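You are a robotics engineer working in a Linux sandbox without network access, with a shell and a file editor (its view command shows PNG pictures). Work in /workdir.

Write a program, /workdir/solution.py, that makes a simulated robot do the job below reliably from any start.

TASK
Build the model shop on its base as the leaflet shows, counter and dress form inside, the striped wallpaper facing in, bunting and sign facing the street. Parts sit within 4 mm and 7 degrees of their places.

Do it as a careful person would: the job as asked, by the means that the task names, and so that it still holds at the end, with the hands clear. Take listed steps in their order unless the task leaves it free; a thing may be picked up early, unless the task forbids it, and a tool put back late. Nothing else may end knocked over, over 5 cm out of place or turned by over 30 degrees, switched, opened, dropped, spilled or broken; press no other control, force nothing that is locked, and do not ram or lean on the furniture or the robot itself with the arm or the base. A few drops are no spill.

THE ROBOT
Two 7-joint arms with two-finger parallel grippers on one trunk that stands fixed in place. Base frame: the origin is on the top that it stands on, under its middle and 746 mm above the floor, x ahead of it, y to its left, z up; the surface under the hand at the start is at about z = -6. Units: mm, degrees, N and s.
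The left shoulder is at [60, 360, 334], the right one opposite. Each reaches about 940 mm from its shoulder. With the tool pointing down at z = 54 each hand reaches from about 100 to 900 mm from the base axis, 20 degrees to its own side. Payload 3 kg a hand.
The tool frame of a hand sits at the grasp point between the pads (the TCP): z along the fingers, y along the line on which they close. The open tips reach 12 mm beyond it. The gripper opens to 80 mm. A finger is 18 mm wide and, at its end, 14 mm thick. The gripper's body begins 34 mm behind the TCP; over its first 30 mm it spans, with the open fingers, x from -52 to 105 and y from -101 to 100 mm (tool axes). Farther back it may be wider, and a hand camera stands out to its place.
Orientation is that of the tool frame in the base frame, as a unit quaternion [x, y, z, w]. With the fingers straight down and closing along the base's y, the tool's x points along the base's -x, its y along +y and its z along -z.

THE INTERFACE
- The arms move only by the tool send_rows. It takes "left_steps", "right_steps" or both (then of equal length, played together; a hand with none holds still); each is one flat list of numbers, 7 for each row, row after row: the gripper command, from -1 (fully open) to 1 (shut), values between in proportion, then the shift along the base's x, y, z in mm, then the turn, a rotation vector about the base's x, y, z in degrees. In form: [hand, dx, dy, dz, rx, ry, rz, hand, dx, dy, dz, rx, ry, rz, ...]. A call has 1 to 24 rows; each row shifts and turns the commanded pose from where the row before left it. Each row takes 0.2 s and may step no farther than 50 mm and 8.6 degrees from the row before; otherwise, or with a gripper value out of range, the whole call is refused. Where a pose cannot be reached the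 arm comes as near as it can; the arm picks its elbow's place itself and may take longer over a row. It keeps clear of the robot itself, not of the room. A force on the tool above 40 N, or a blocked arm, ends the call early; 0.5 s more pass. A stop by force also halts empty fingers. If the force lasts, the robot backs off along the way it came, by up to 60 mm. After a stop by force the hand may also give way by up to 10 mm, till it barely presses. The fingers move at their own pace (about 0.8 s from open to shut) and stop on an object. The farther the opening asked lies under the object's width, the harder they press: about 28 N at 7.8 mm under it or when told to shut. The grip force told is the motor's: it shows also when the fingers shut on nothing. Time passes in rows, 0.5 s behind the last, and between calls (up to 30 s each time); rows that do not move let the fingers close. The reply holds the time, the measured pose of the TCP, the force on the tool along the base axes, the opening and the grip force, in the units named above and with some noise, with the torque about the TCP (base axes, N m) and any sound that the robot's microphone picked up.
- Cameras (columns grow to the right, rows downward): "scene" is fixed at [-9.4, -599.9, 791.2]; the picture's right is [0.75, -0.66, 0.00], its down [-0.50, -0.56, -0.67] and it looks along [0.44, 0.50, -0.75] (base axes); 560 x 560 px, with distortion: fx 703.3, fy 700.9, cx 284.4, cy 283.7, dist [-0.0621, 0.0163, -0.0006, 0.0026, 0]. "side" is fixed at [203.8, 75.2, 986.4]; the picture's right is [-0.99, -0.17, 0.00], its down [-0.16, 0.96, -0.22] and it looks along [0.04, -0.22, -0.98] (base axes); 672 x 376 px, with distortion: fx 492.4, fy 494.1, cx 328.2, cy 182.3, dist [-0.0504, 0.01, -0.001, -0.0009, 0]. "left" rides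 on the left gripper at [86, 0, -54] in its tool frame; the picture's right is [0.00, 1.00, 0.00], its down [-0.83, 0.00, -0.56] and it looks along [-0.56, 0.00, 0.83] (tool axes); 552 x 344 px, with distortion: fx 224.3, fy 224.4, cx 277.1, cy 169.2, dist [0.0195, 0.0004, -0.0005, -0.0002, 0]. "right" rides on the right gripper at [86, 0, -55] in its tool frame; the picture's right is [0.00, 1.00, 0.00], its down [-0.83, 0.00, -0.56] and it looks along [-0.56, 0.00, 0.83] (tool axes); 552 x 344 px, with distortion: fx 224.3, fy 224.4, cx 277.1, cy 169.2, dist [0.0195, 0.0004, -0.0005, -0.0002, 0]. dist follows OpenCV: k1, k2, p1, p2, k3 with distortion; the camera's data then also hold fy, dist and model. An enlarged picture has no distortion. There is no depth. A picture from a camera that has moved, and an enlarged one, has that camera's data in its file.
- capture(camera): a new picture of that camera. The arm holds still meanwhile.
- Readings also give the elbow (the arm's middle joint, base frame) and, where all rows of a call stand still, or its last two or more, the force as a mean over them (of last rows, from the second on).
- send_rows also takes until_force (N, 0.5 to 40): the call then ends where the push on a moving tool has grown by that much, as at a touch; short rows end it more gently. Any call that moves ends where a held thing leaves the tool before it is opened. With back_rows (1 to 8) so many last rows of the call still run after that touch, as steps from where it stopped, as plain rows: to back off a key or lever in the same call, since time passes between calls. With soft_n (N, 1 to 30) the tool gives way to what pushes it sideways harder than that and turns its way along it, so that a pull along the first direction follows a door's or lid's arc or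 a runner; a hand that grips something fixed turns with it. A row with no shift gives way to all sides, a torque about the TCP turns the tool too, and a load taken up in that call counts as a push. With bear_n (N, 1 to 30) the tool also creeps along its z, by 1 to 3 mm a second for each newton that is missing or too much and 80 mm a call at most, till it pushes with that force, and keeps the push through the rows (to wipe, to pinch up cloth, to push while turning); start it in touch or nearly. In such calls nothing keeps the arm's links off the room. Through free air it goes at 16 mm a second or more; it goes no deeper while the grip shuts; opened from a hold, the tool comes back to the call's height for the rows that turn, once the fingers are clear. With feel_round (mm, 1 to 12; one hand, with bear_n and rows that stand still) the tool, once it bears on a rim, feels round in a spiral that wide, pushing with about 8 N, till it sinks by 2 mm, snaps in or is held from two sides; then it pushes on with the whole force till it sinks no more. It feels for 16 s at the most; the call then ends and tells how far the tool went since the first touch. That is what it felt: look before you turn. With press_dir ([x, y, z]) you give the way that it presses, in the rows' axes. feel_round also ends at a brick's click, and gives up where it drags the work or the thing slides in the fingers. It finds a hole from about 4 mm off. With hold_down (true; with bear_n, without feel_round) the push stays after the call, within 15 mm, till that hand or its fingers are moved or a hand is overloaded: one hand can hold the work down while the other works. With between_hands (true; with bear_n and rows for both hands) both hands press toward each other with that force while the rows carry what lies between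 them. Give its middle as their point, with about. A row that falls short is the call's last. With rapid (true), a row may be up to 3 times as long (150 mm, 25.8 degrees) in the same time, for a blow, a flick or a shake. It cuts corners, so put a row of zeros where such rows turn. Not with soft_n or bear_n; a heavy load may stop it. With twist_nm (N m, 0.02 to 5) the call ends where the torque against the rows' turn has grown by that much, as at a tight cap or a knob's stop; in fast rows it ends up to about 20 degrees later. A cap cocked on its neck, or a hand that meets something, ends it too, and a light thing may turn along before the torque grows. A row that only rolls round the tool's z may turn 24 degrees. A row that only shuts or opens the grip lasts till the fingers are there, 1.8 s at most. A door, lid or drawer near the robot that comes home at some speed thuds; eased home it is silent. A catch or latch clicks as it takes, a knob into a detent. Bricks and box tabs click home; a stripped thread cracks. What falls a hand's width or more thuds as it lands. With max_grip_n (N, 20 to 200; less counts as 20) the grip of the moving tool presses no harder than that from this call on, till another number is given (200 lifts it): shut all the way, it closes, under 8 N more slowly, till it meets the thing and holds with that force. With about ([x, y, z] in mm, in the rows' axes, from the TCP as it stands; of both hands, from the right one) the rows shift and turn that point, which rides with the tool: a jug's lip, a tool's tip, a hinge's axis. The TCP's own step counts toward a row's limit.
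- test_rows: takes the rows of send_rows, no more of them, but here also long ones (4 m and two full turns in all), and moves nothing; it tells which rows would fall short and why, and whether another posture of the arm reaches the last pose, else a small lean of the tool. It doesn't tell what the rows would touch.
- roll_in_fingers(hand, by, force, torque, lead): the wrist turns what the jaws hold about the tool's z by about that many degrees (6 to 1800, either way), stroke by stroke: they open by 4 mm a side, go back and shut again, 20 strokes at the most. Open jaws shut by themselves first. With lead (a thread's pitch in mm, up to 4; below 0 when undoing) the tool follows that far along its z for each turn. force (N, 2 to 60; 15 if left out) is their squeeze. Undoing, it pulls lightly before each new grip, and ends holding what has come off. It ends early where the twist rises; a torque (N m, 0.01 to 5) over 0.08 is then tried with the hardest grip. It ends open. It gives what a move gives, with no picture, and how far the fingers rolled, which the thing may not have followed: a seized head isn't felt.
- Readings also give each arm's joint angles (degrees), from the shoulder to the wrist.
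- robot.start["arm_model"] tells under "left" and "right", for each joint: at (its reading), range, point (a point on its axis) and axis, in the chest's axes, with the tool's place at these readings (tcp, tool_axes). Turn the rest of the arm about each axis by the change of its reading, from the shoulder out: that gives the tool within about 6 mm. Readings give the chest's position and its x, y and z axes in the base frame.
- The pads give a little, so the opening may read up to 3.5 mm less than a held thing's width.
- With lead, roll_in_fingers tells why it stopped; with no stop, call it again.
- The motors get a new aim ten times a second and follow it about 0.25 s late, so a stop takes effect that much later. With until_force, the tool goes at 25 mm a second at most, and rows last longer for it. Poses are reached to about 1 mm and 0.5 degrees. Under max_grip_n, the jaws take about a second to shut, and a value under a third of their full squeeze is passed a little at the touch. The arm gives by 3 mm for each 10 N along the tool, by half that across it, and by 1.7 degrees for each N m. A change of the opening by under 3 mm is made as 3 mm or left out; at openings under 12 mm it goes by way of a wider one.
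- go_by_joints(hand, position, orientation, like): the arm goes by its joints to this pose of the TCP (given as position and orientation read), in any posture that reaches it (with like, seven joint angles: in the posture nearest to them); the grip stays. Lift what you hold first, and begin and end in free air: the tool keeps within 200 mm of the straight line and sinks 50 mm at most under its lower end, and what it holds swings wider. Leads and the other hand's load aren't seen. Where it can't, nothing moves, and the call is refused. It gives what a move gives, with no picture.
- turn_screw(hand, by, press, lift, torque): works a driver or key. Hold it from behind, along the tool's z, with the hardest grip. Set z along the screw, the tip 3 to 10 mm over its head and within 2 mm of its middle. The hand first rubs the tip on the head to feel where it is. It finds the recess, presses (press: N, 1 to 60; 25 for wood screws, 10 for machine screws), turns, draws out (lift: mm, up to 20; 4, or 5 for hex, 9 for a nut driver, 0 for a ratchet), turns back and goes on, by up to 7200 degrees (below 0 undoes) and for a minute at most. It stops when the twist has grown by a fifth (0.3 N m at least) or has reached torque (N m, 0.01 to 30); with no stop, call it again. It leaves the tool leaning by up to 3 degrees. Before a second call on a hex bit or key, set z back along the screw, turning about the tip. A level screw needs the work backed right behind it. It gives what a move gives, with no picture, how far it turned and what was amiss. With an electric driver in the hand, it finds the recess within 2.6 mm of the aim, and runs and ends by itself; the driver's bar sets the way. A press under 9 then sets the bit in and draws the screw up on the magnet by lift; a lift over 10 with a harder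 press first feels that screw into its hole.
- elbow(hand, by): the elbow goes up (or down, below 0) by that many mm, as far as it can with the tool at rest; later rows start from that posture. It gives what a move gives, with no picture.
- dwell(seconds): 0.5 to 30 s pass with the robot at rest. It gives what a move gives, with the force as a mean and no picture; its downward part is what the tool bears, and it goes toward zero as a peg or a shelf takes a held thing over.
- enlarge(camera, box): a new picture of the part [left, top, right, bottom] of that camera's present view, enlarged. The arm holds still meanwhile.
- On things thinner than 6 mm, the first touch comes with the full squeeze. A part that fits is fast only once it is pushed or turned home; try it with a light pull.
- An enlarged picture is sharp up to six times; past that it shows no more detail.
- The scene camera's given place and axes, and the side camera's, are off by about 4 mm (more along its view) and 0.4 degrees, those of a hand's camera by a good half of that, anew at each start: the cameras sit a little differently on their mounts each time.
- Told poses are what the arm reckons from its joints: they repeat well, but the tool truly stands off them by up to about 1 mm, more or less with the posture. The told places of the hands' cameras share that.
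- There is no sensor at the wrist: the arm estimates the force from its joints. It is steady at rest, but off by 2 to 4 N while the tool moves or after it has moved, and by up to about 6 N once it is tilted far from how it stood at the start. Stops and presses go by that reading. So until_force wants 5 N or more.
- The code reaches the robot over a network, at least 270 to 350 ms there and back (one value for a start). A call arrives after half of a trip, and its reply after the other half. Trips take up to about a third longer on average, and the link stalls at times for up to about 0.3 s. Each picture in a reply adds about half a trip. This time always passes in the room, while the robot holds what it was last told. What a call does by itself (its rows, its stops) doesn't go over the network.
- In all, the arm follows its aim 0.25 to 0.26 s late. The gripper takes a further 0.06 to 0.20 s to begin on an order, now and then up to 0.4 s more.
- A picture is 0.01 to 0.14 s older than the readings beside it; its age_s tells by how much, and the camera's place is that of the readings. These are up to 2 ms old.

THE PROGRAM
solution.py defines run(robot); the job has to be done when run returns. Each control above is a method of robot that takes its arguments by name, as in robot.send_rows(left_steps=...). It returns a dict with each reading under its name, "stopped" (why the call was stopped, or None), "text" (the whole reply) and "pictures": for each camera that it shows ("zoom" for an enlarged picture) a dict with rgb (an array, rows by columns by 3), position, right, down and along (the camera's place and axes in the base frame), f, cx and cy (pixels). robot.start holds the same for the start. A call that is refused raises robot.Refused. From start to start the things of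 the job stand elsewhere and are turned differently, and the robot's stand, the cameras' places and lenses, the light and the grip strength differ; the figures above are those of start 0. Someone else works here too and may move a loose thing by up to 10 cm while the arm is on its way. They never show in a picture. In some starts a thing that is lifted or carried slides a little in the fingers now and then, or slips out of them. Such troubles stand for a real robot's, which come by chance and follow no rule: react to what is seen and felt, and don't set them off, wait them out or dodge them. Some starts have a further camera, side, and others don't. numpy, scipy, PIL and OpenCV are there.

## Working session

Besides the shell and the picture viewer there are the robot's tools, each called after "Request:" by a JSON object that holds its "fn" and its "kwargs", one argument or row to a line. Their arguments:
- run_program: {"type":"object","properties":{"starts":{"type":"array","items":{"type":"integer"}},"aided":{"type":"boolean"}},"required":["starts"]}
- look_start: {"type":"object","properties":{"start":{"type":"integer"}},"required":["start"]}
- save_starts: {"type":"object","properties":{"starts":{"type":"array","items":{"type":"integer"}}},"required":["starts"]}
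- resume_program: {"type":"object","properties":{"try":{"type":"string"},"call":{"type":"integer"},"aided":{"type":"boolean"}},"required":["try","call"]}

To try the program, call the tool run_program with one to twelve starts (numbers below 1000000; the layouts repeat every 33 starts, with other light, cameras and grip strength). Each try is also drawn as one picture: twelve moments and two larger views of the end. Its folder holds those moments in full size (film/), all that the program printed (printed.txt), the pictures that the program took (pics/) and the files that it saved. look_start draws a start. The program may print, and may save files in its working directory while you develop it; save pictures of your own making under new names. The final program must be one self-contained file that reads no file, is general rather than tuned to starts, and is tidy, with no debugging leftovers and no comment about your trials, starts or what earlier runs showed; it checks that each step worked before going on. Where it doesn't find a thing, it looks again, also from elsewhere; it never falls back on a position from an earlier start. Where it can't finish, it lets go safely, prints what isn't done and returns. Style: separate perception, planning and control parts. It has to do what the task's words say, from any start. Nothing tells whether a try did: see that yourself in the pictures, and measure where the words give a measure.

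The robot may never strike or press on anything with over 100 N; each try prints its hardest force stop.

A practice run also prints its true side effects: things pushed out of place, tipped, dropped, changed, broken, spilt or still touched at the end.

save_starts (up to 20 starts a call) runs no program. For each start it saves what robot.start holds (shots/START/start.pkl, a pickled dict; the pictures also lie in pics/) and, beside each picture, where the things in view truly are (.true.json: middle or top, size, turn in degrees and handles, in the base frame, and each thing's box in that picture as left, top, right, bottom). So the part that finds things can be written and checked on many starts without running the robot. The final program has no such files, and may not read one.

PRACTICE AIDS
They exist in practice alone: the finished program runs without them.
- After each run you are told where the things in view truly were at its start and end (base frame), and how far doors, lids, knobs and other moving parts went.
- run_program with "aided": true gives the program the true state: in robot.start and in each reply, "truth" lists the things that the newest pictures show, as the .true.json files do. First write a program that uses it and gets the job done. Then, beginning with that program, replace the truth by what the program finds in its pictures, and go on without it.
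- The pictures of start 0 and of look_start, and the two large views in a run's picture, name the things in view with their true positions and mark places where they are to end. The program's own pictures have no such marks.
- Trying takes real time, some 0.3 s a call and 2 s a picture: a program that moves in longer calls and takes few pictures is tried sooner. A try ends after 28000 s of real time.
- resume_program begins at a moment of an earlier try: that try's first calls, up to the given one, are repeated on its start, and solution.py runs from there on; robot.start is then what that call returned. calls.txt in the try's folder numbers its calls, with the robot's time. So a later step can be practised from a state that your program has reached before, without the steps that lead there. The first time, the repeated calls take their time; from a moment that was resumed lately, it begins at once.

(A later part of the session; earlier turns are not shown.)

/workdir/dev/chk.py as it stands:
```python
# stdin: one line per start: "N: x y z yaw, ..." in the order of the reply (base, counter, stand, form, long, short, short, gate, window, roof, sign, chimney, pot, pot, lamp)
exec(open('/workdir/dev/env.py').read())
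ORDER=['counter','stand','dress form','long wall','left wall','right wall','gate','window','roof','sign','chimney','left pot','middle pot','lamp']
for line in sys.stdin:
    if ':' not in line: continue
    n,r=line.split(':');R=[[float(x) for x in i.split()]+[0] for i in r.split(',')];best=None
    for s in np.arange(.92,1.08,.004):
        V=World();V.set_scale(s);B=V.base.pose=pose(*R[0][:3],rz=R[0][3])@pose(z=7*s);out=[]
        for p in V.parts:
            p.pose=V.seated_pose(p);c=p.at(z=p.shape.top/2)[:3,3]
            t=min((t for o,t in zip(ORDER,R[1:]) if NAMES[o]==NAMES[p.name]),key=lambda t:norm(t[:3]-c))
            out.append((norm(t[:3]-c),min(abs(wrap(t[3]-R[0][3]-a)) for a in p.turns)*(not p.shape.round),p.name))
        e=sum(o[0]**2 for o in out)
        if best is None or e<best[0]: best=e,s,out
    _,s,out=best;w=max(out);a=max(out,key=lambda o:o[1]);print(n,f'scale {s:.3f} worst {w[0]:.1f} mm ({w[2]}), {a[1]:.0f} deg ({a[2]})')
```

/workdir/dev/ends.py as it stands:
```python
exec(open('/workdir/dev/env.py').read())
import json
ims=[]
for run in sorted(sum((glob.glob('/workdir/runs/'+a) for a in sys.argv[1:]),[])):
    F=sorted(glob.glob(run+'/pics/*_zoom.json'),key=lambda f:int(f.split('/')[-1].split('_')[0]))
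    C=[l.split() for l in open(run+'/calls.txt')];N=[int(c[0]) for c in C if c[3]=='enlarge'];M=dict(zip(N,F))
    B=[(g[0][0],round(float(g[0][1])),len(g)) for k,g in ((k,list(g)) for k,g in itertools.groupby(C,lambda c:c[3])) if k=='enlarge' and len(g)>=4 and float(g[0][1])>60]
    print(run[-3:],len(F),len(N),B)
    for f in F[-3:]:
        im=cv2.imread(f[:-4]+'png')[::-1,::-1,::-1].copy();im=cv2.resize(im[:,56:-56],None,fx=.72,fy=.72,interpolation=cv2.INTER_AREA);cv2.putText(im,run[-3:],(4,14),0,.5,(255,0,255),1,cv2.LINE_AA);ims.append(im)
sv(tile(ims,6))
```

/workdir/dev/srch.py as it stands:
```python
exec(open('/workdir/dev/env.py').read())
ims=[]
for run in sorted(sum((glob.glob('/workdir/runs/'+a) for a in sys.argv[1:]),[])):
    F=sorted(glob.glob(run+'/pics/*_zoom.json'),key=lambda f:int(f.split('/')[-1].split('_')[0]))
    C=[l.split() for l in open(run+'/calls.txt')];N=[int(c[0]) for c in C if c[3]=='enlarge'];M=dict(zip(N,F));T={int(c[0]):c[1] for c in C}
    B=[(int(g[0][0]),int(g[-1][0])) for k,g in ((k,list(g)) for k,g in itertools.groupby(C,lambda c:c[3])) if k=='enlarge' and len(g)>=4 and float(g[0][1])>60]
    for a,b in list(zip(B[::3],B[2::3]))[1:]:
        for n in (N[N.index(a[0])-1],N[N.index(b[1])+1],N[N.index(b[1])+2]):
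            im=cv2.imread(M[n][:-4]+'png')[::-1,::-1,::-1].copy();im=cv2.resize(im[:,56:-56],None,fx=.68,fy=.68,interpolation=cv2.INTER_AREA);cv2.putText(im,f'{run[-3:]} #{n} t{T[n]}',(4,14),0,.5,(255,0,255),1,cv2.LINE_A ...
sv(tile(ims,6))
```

```bash
cd /workdir; cat runs/080_*/printed.txt; python3 dev/chk.py <<'E' | tee -a tmp/chk79.txt
257: 176 -130 3 169,201 -162 17 168,143 -145 23 -60,143 -145 48 -129,166 -178 42 169,245 -167 42 79,98 -138 42 -101,225 -137 42 169,148 -121 42 169,172 -152 86 169,187 -138 103 169,114 -151 103 79,201 -97 16 -13,261 -109 16 -90,105 -76 45 -146
258: 335 -187 6 -166,372 -206 20 14,312 -214 26 -108,312 -215 51 5,347 -234 44 -166,414 -192 44 104,268 -227 44 -76,383 -173 44 -166,307 -191 44 -166,340 -209 89 -166,348 -190 106 -166,288 -232 105 -166,404 -133 19 39,345 -147 19 74,248 -168 47 -166
259: 263 -224 1 161,283 -259 15 -20,229 -234 21 135,229 -234 46 12,247 -269 39 161,325 -270 39 71,185 -220 39 -109,310 -237 39 161,237 -211 39 161,254 -244 83 160,271 -233 100 161,198 -235 100 -19,292 -195 14 -49,350 -216 14 165,200 -161 42 -20
261: 330 -94 2 12,295 -74 16 -168,353 -68 22 -62,353 -68 46 -123,320 -47 40 12,253 -87 40 -79,398 -57 40 102,283 -107 40 12,359 -91 40 12,326 -71 84 12,317 -90 101 12,378 -50 100 -168,320 -133 15 -157,260 -146 15 -25,415 -115 43 -124
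262: 332 -172 6 -162,370 -188 20 18,311 -201 26 120,311 -201 51 -68,347 -219 45 -162,411 -170 45 108,266 -217 45 -72,379 -154 45 -162,303 -177 45 -162,339 -193 90 -162,346 -173 107 -163,288 -220 107 18,338 -130 19 -63,398 -112 19 71,243 -159 48 153
E
sed "s/'left wall',//; s/            t=min((t for/            if p.name not in ORDER: continue\n            t=min((t for/" dev/chk.py > tmp/chk13.py; echo "260 (13 listed parts):"; python3 tmp/chk13.py <<'E'
260: 315 -214 5 -93,345 -184 20 87,335 -245 26 70,335 -245 52 141,366 -217 46 -93,335 -293 46 -3,315 -163 46 -93,311 -244 46 -94,339 -216 92 -93,323 -202 110 -93,346 -275 109 87,278 -192 19 82,282 -129 19 86,270 -294 49 27
E
python3 dev/srch.py '079_*' '080_*'; cp tmp/m.png tmp/srch.png; python3 dev/ends.py '079_*' '080_*'; cp tmp/m.png tmp/ends.png
```

```text
257 scale 1.028 worst 1.5 mm (left pot), 1 deg (counter)
258 scale 1.024 worst 1.7 mm (left wall), 0 deg (counter)
259 scale 1.016 worst 2.2 mm (chimney), 1 deg (counter)
261 scale 1.012 worst 1.4 mm (roof), 1 deg (left wall)
262 scale 1.036 worst 1.6 mm (left pot), 1 deg (sign)
260 (13 listed parts):
260 scale 1.072 worst 1.6 mm (left pot), 1 deg (window)
250 269 269 [('191', 368, 6), ('198', 373, 6), ('205', 379, 6)]
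251 213 213 []
252 236 236 [('148', 312, 6), ('155', 318, 6), ('162', 324, 6)]
253 250 250 [('148', 309, 6), ('155', 315, 6), ('163', 325, 6), ('409', 737, 6), ('417', 744, 6), ('424', 750, 6)]
255 326 326 [('197', 403, 6), ('204', 409, 6), ('211', 415, 6), ('469', 834, 6), ('476', 840, 6), ('483', 846, 6), ('521', 934, 6), ('528', 940, 6), ('535', 946, 6), ('572', 1033, 6), ('579', 1039, 6), ('586', 1045, 6)]
256 233 233 [('108', 250, 6), ('115', 254, 6), ('122', 261, 6)]
257 266 266 [('148', 305, 6), ('156', 315, 6), ('163', 321, 6), ('468', 807, 6), ('475', 813, 6), ('482', 819, 6)]
258 247 247 [('188', 372, 6), ('195', 378, 6), ('202', 384, 6)]
259 315 315 [('214', 439, 6), ('221', 446, 6), ('228', 452, 6), ('308', 617, 6), ('316', 627, 6), ('323', 633, 6), ('352', 694, 6), ('360', 704, 6), ('367', 709, 6)]
260 217 217 []
261 286 286 [('96', 212, 6), ('103', 218, 6), ('110', 227, 8), ('183', 372, 6), ('190', 378, 6), ('197', 387, 6), ('229', 450, 6), ('236', 456, 6), ('243', 464, 6)]
262 239 239 [('183', 365, 6), ('190', 371, 6), ('197', 378, 6)]
```

View /workdir/tmp/ends.png

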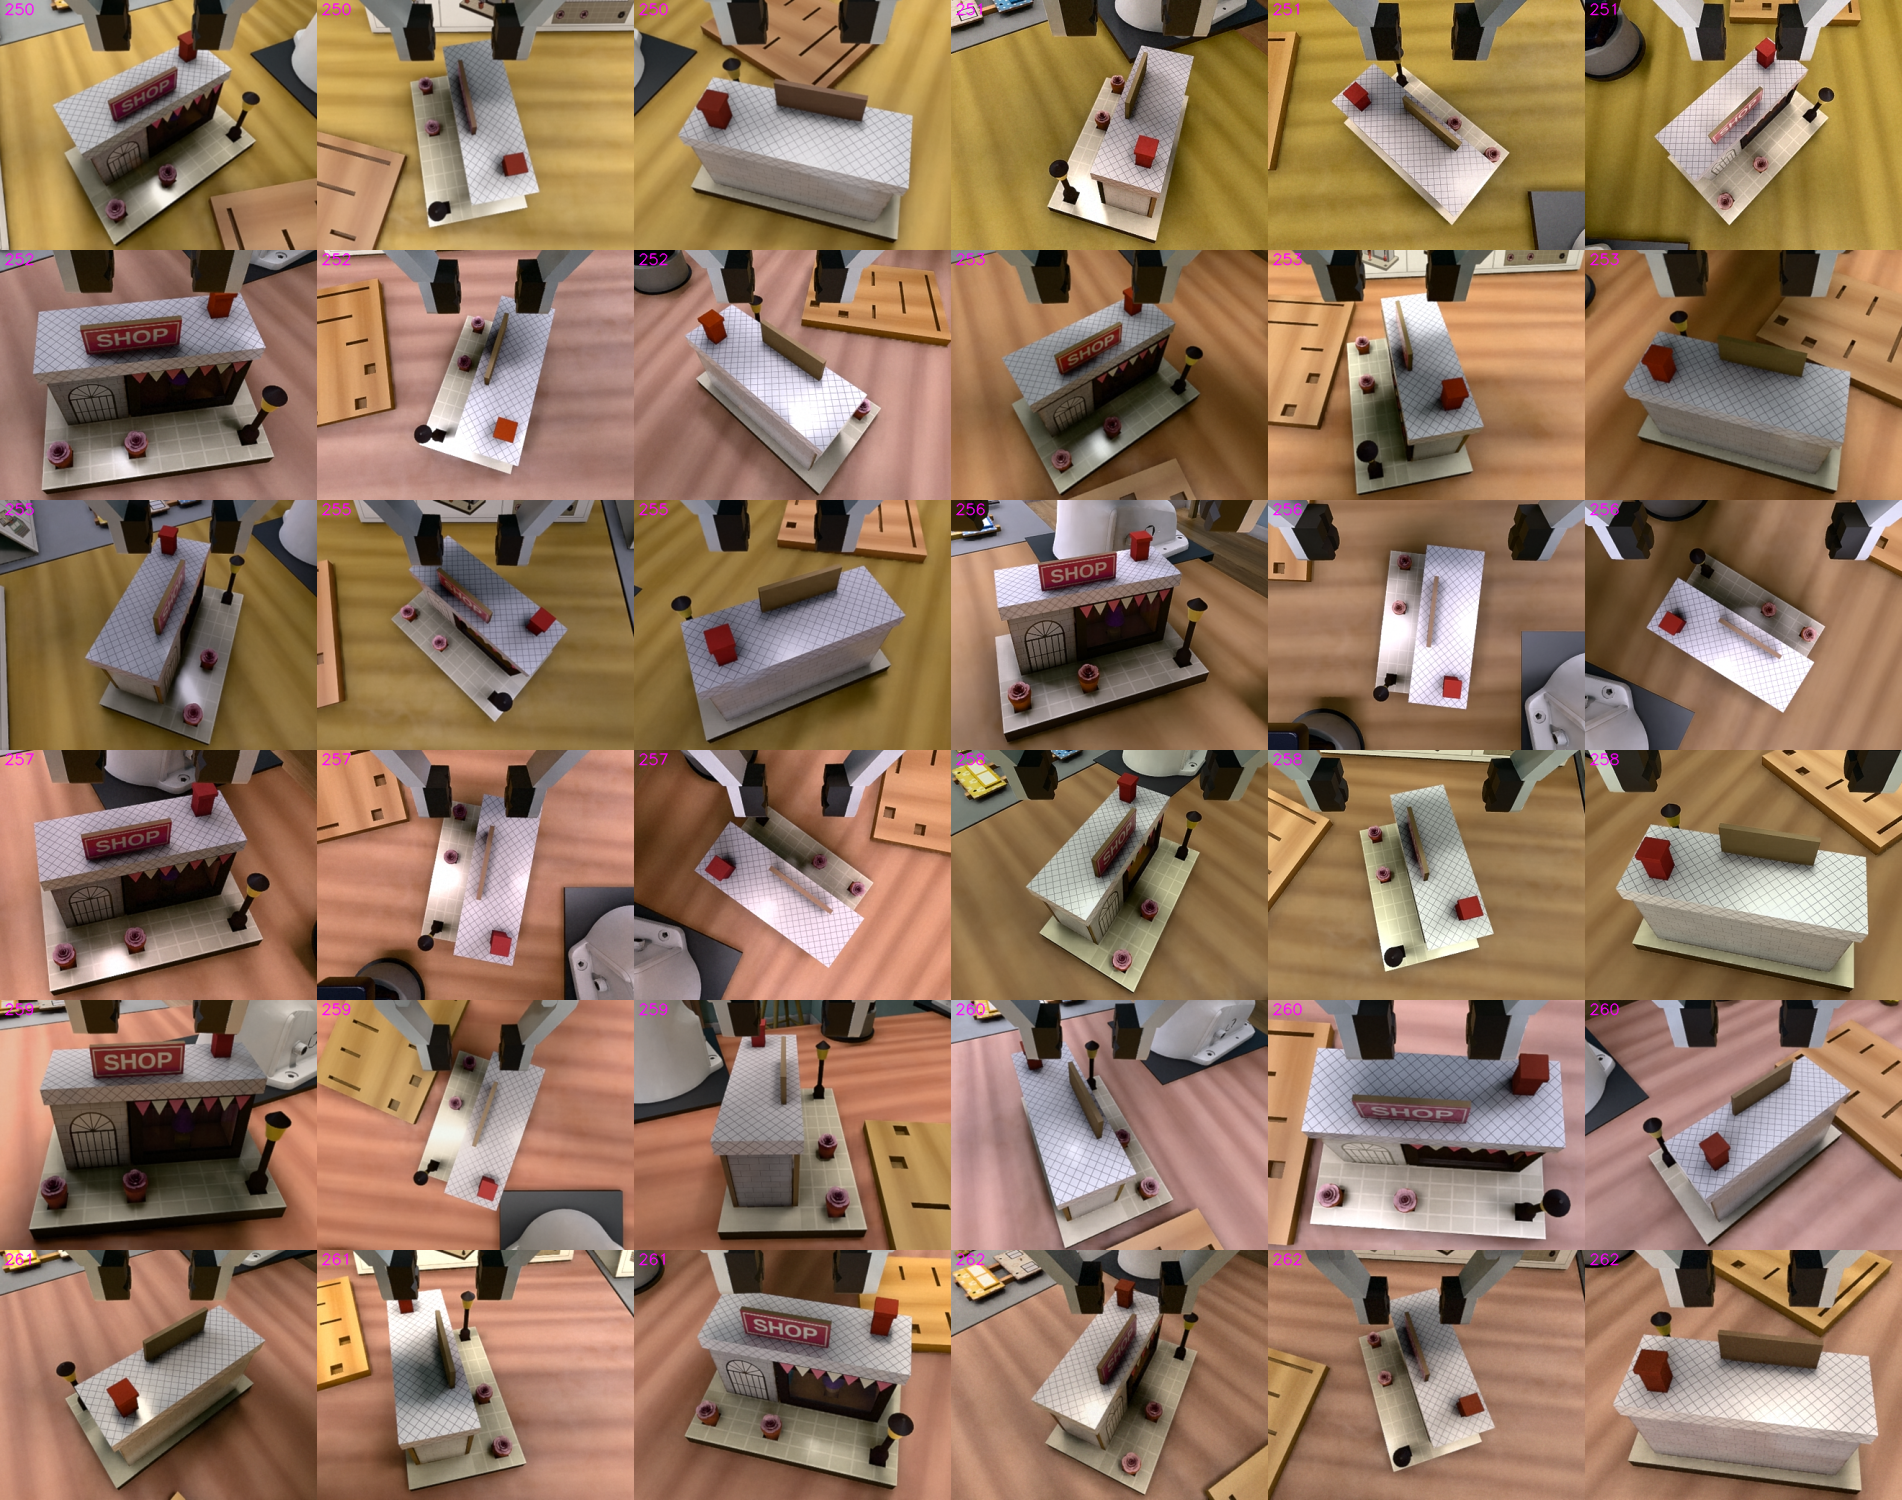

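```bash
cd /workdir; sed -i "s/B\[2::3\]))\[1:\]:/B[2::3]))[0 if run[-3:] in ('256','261') else 1:]:/" dev/srch.py; python3 dev/srch.py '079_*' '080_*'; cmp solution.py runs/080_start262/solution.py && cmp solution.py runs/079_start250/solution.py && echo "final file = tested file"; grep -nE 'DBG|HOOK|Spy|truth|open\(|pickle|imwrite|note\(' solution.py; grep -n 'print(' solution.py; sed -n 1,30p solution.py
```

```text
final file = tested file
2811:        print(f"Not done, since {trouble}. Not seated: {missing or 'none that is known of'}.")
"""Builds the model shop on its base, step by step as the leaflet shows.

Sections: geometry, the kit, the world, perception, planning, control, the job.
Lengths are in mm, angles in degrees, poses are 4 x 4 matrices.
"""
import copy
import itertools
from contextlib import suppress
from dataclasses import dataclass, replace
from functools import cache, cached_property

import cv2
import numpy as np
from numpy.linalg import inv as inverse
from scipy import ndimage
from scipy.spatial.transform import Rotation


# =============================================================================
# Geometry
# =============================================================================

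UP = np.array([0.0, 0.0, 1.0])


def pose(x=0.0, y=0.0, z=0.0, rx=0.0, ry=0.0, rz=0.0):
    """Pose from a shift and a rotation vector."""
    T = np.eye(4)
    T[:3, :3] = cv2.Rodrigues(np.radians([rx, ry, rz]))[0]
    T[:3, 3] = x, y, z
```

View /workdir/tmp/m.png

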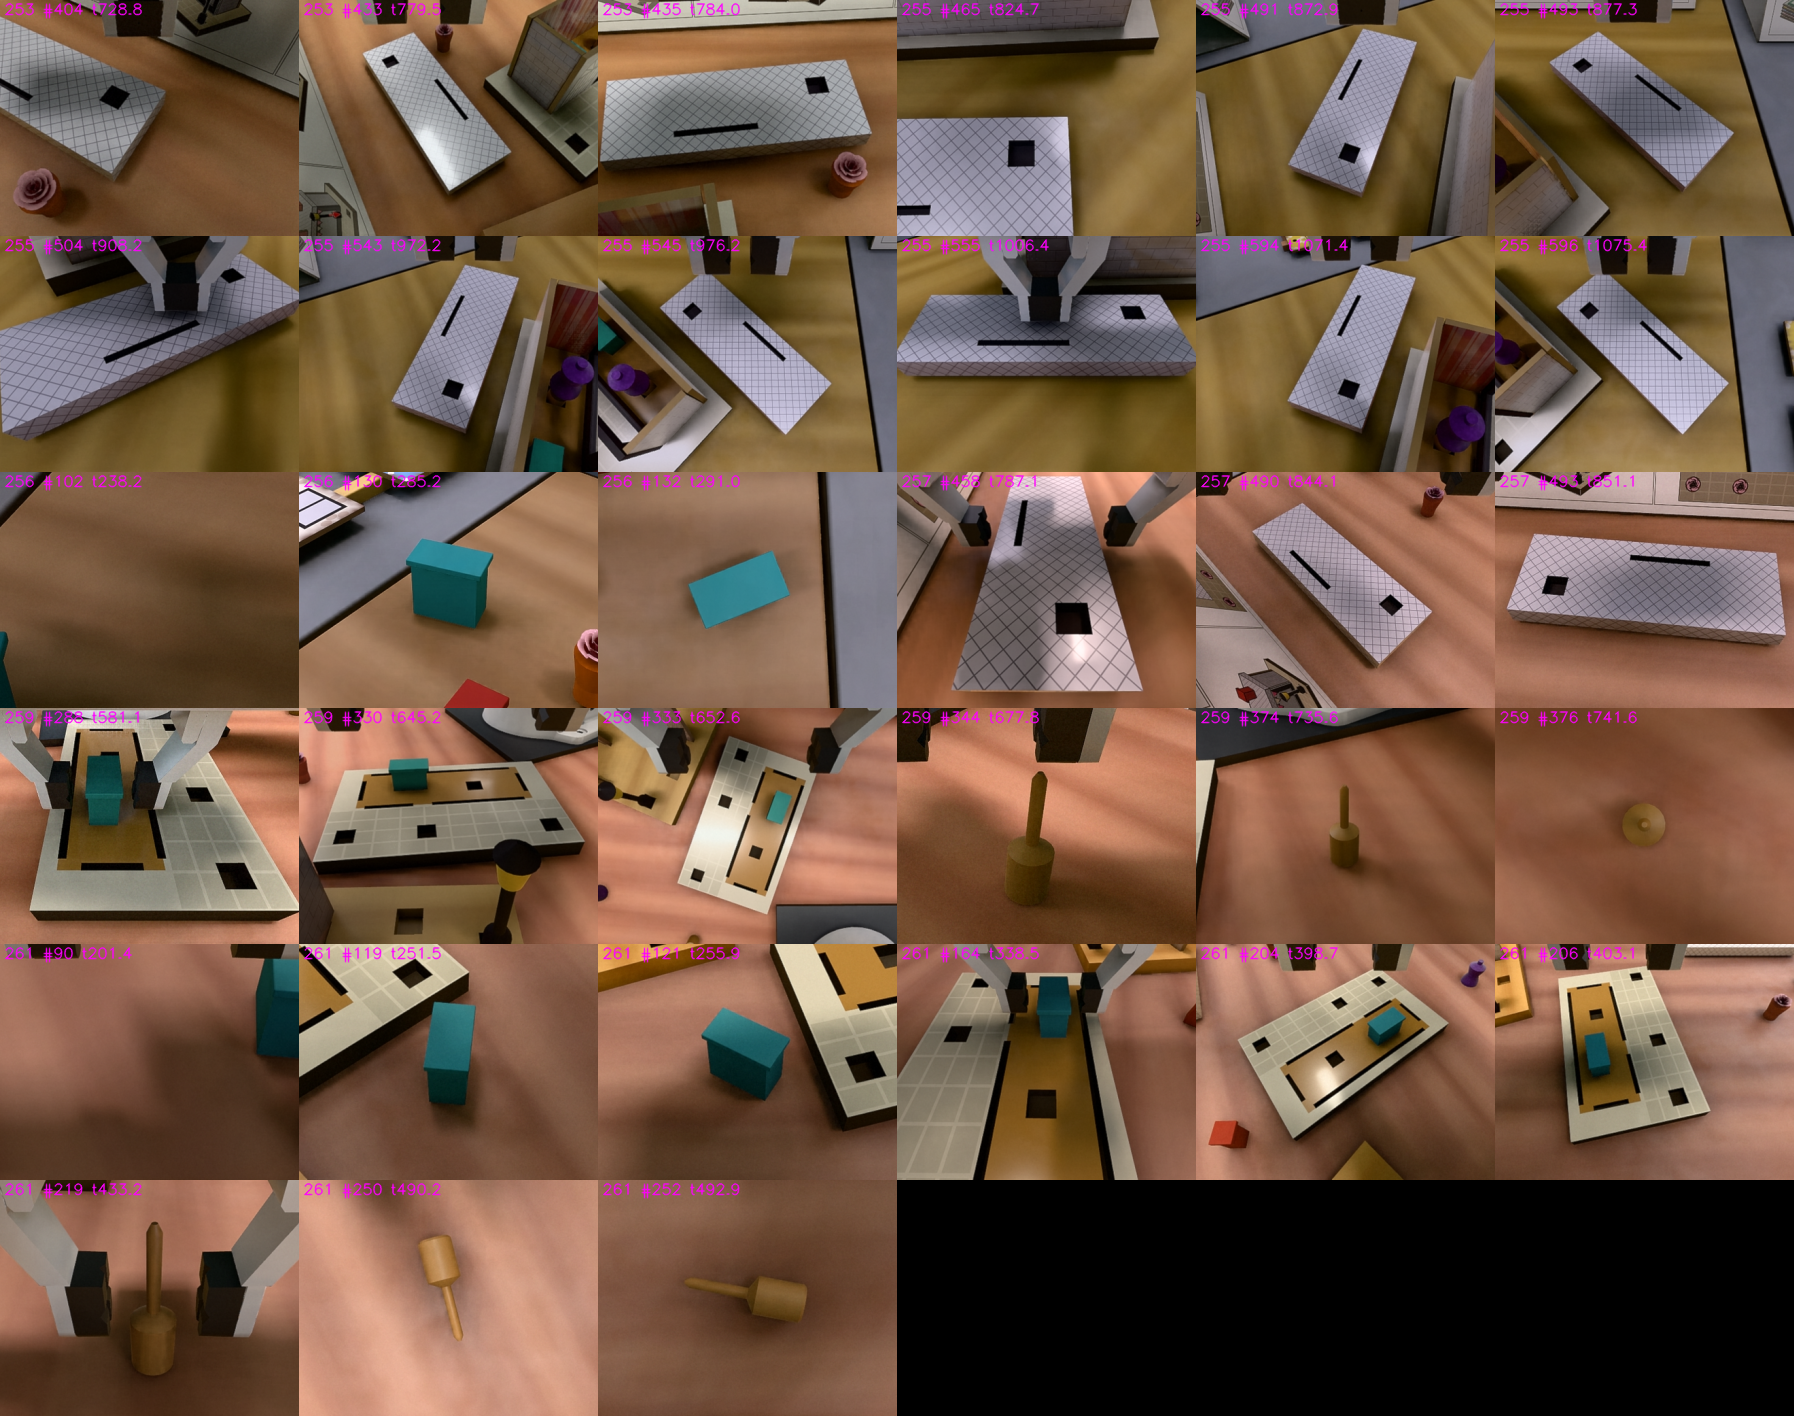

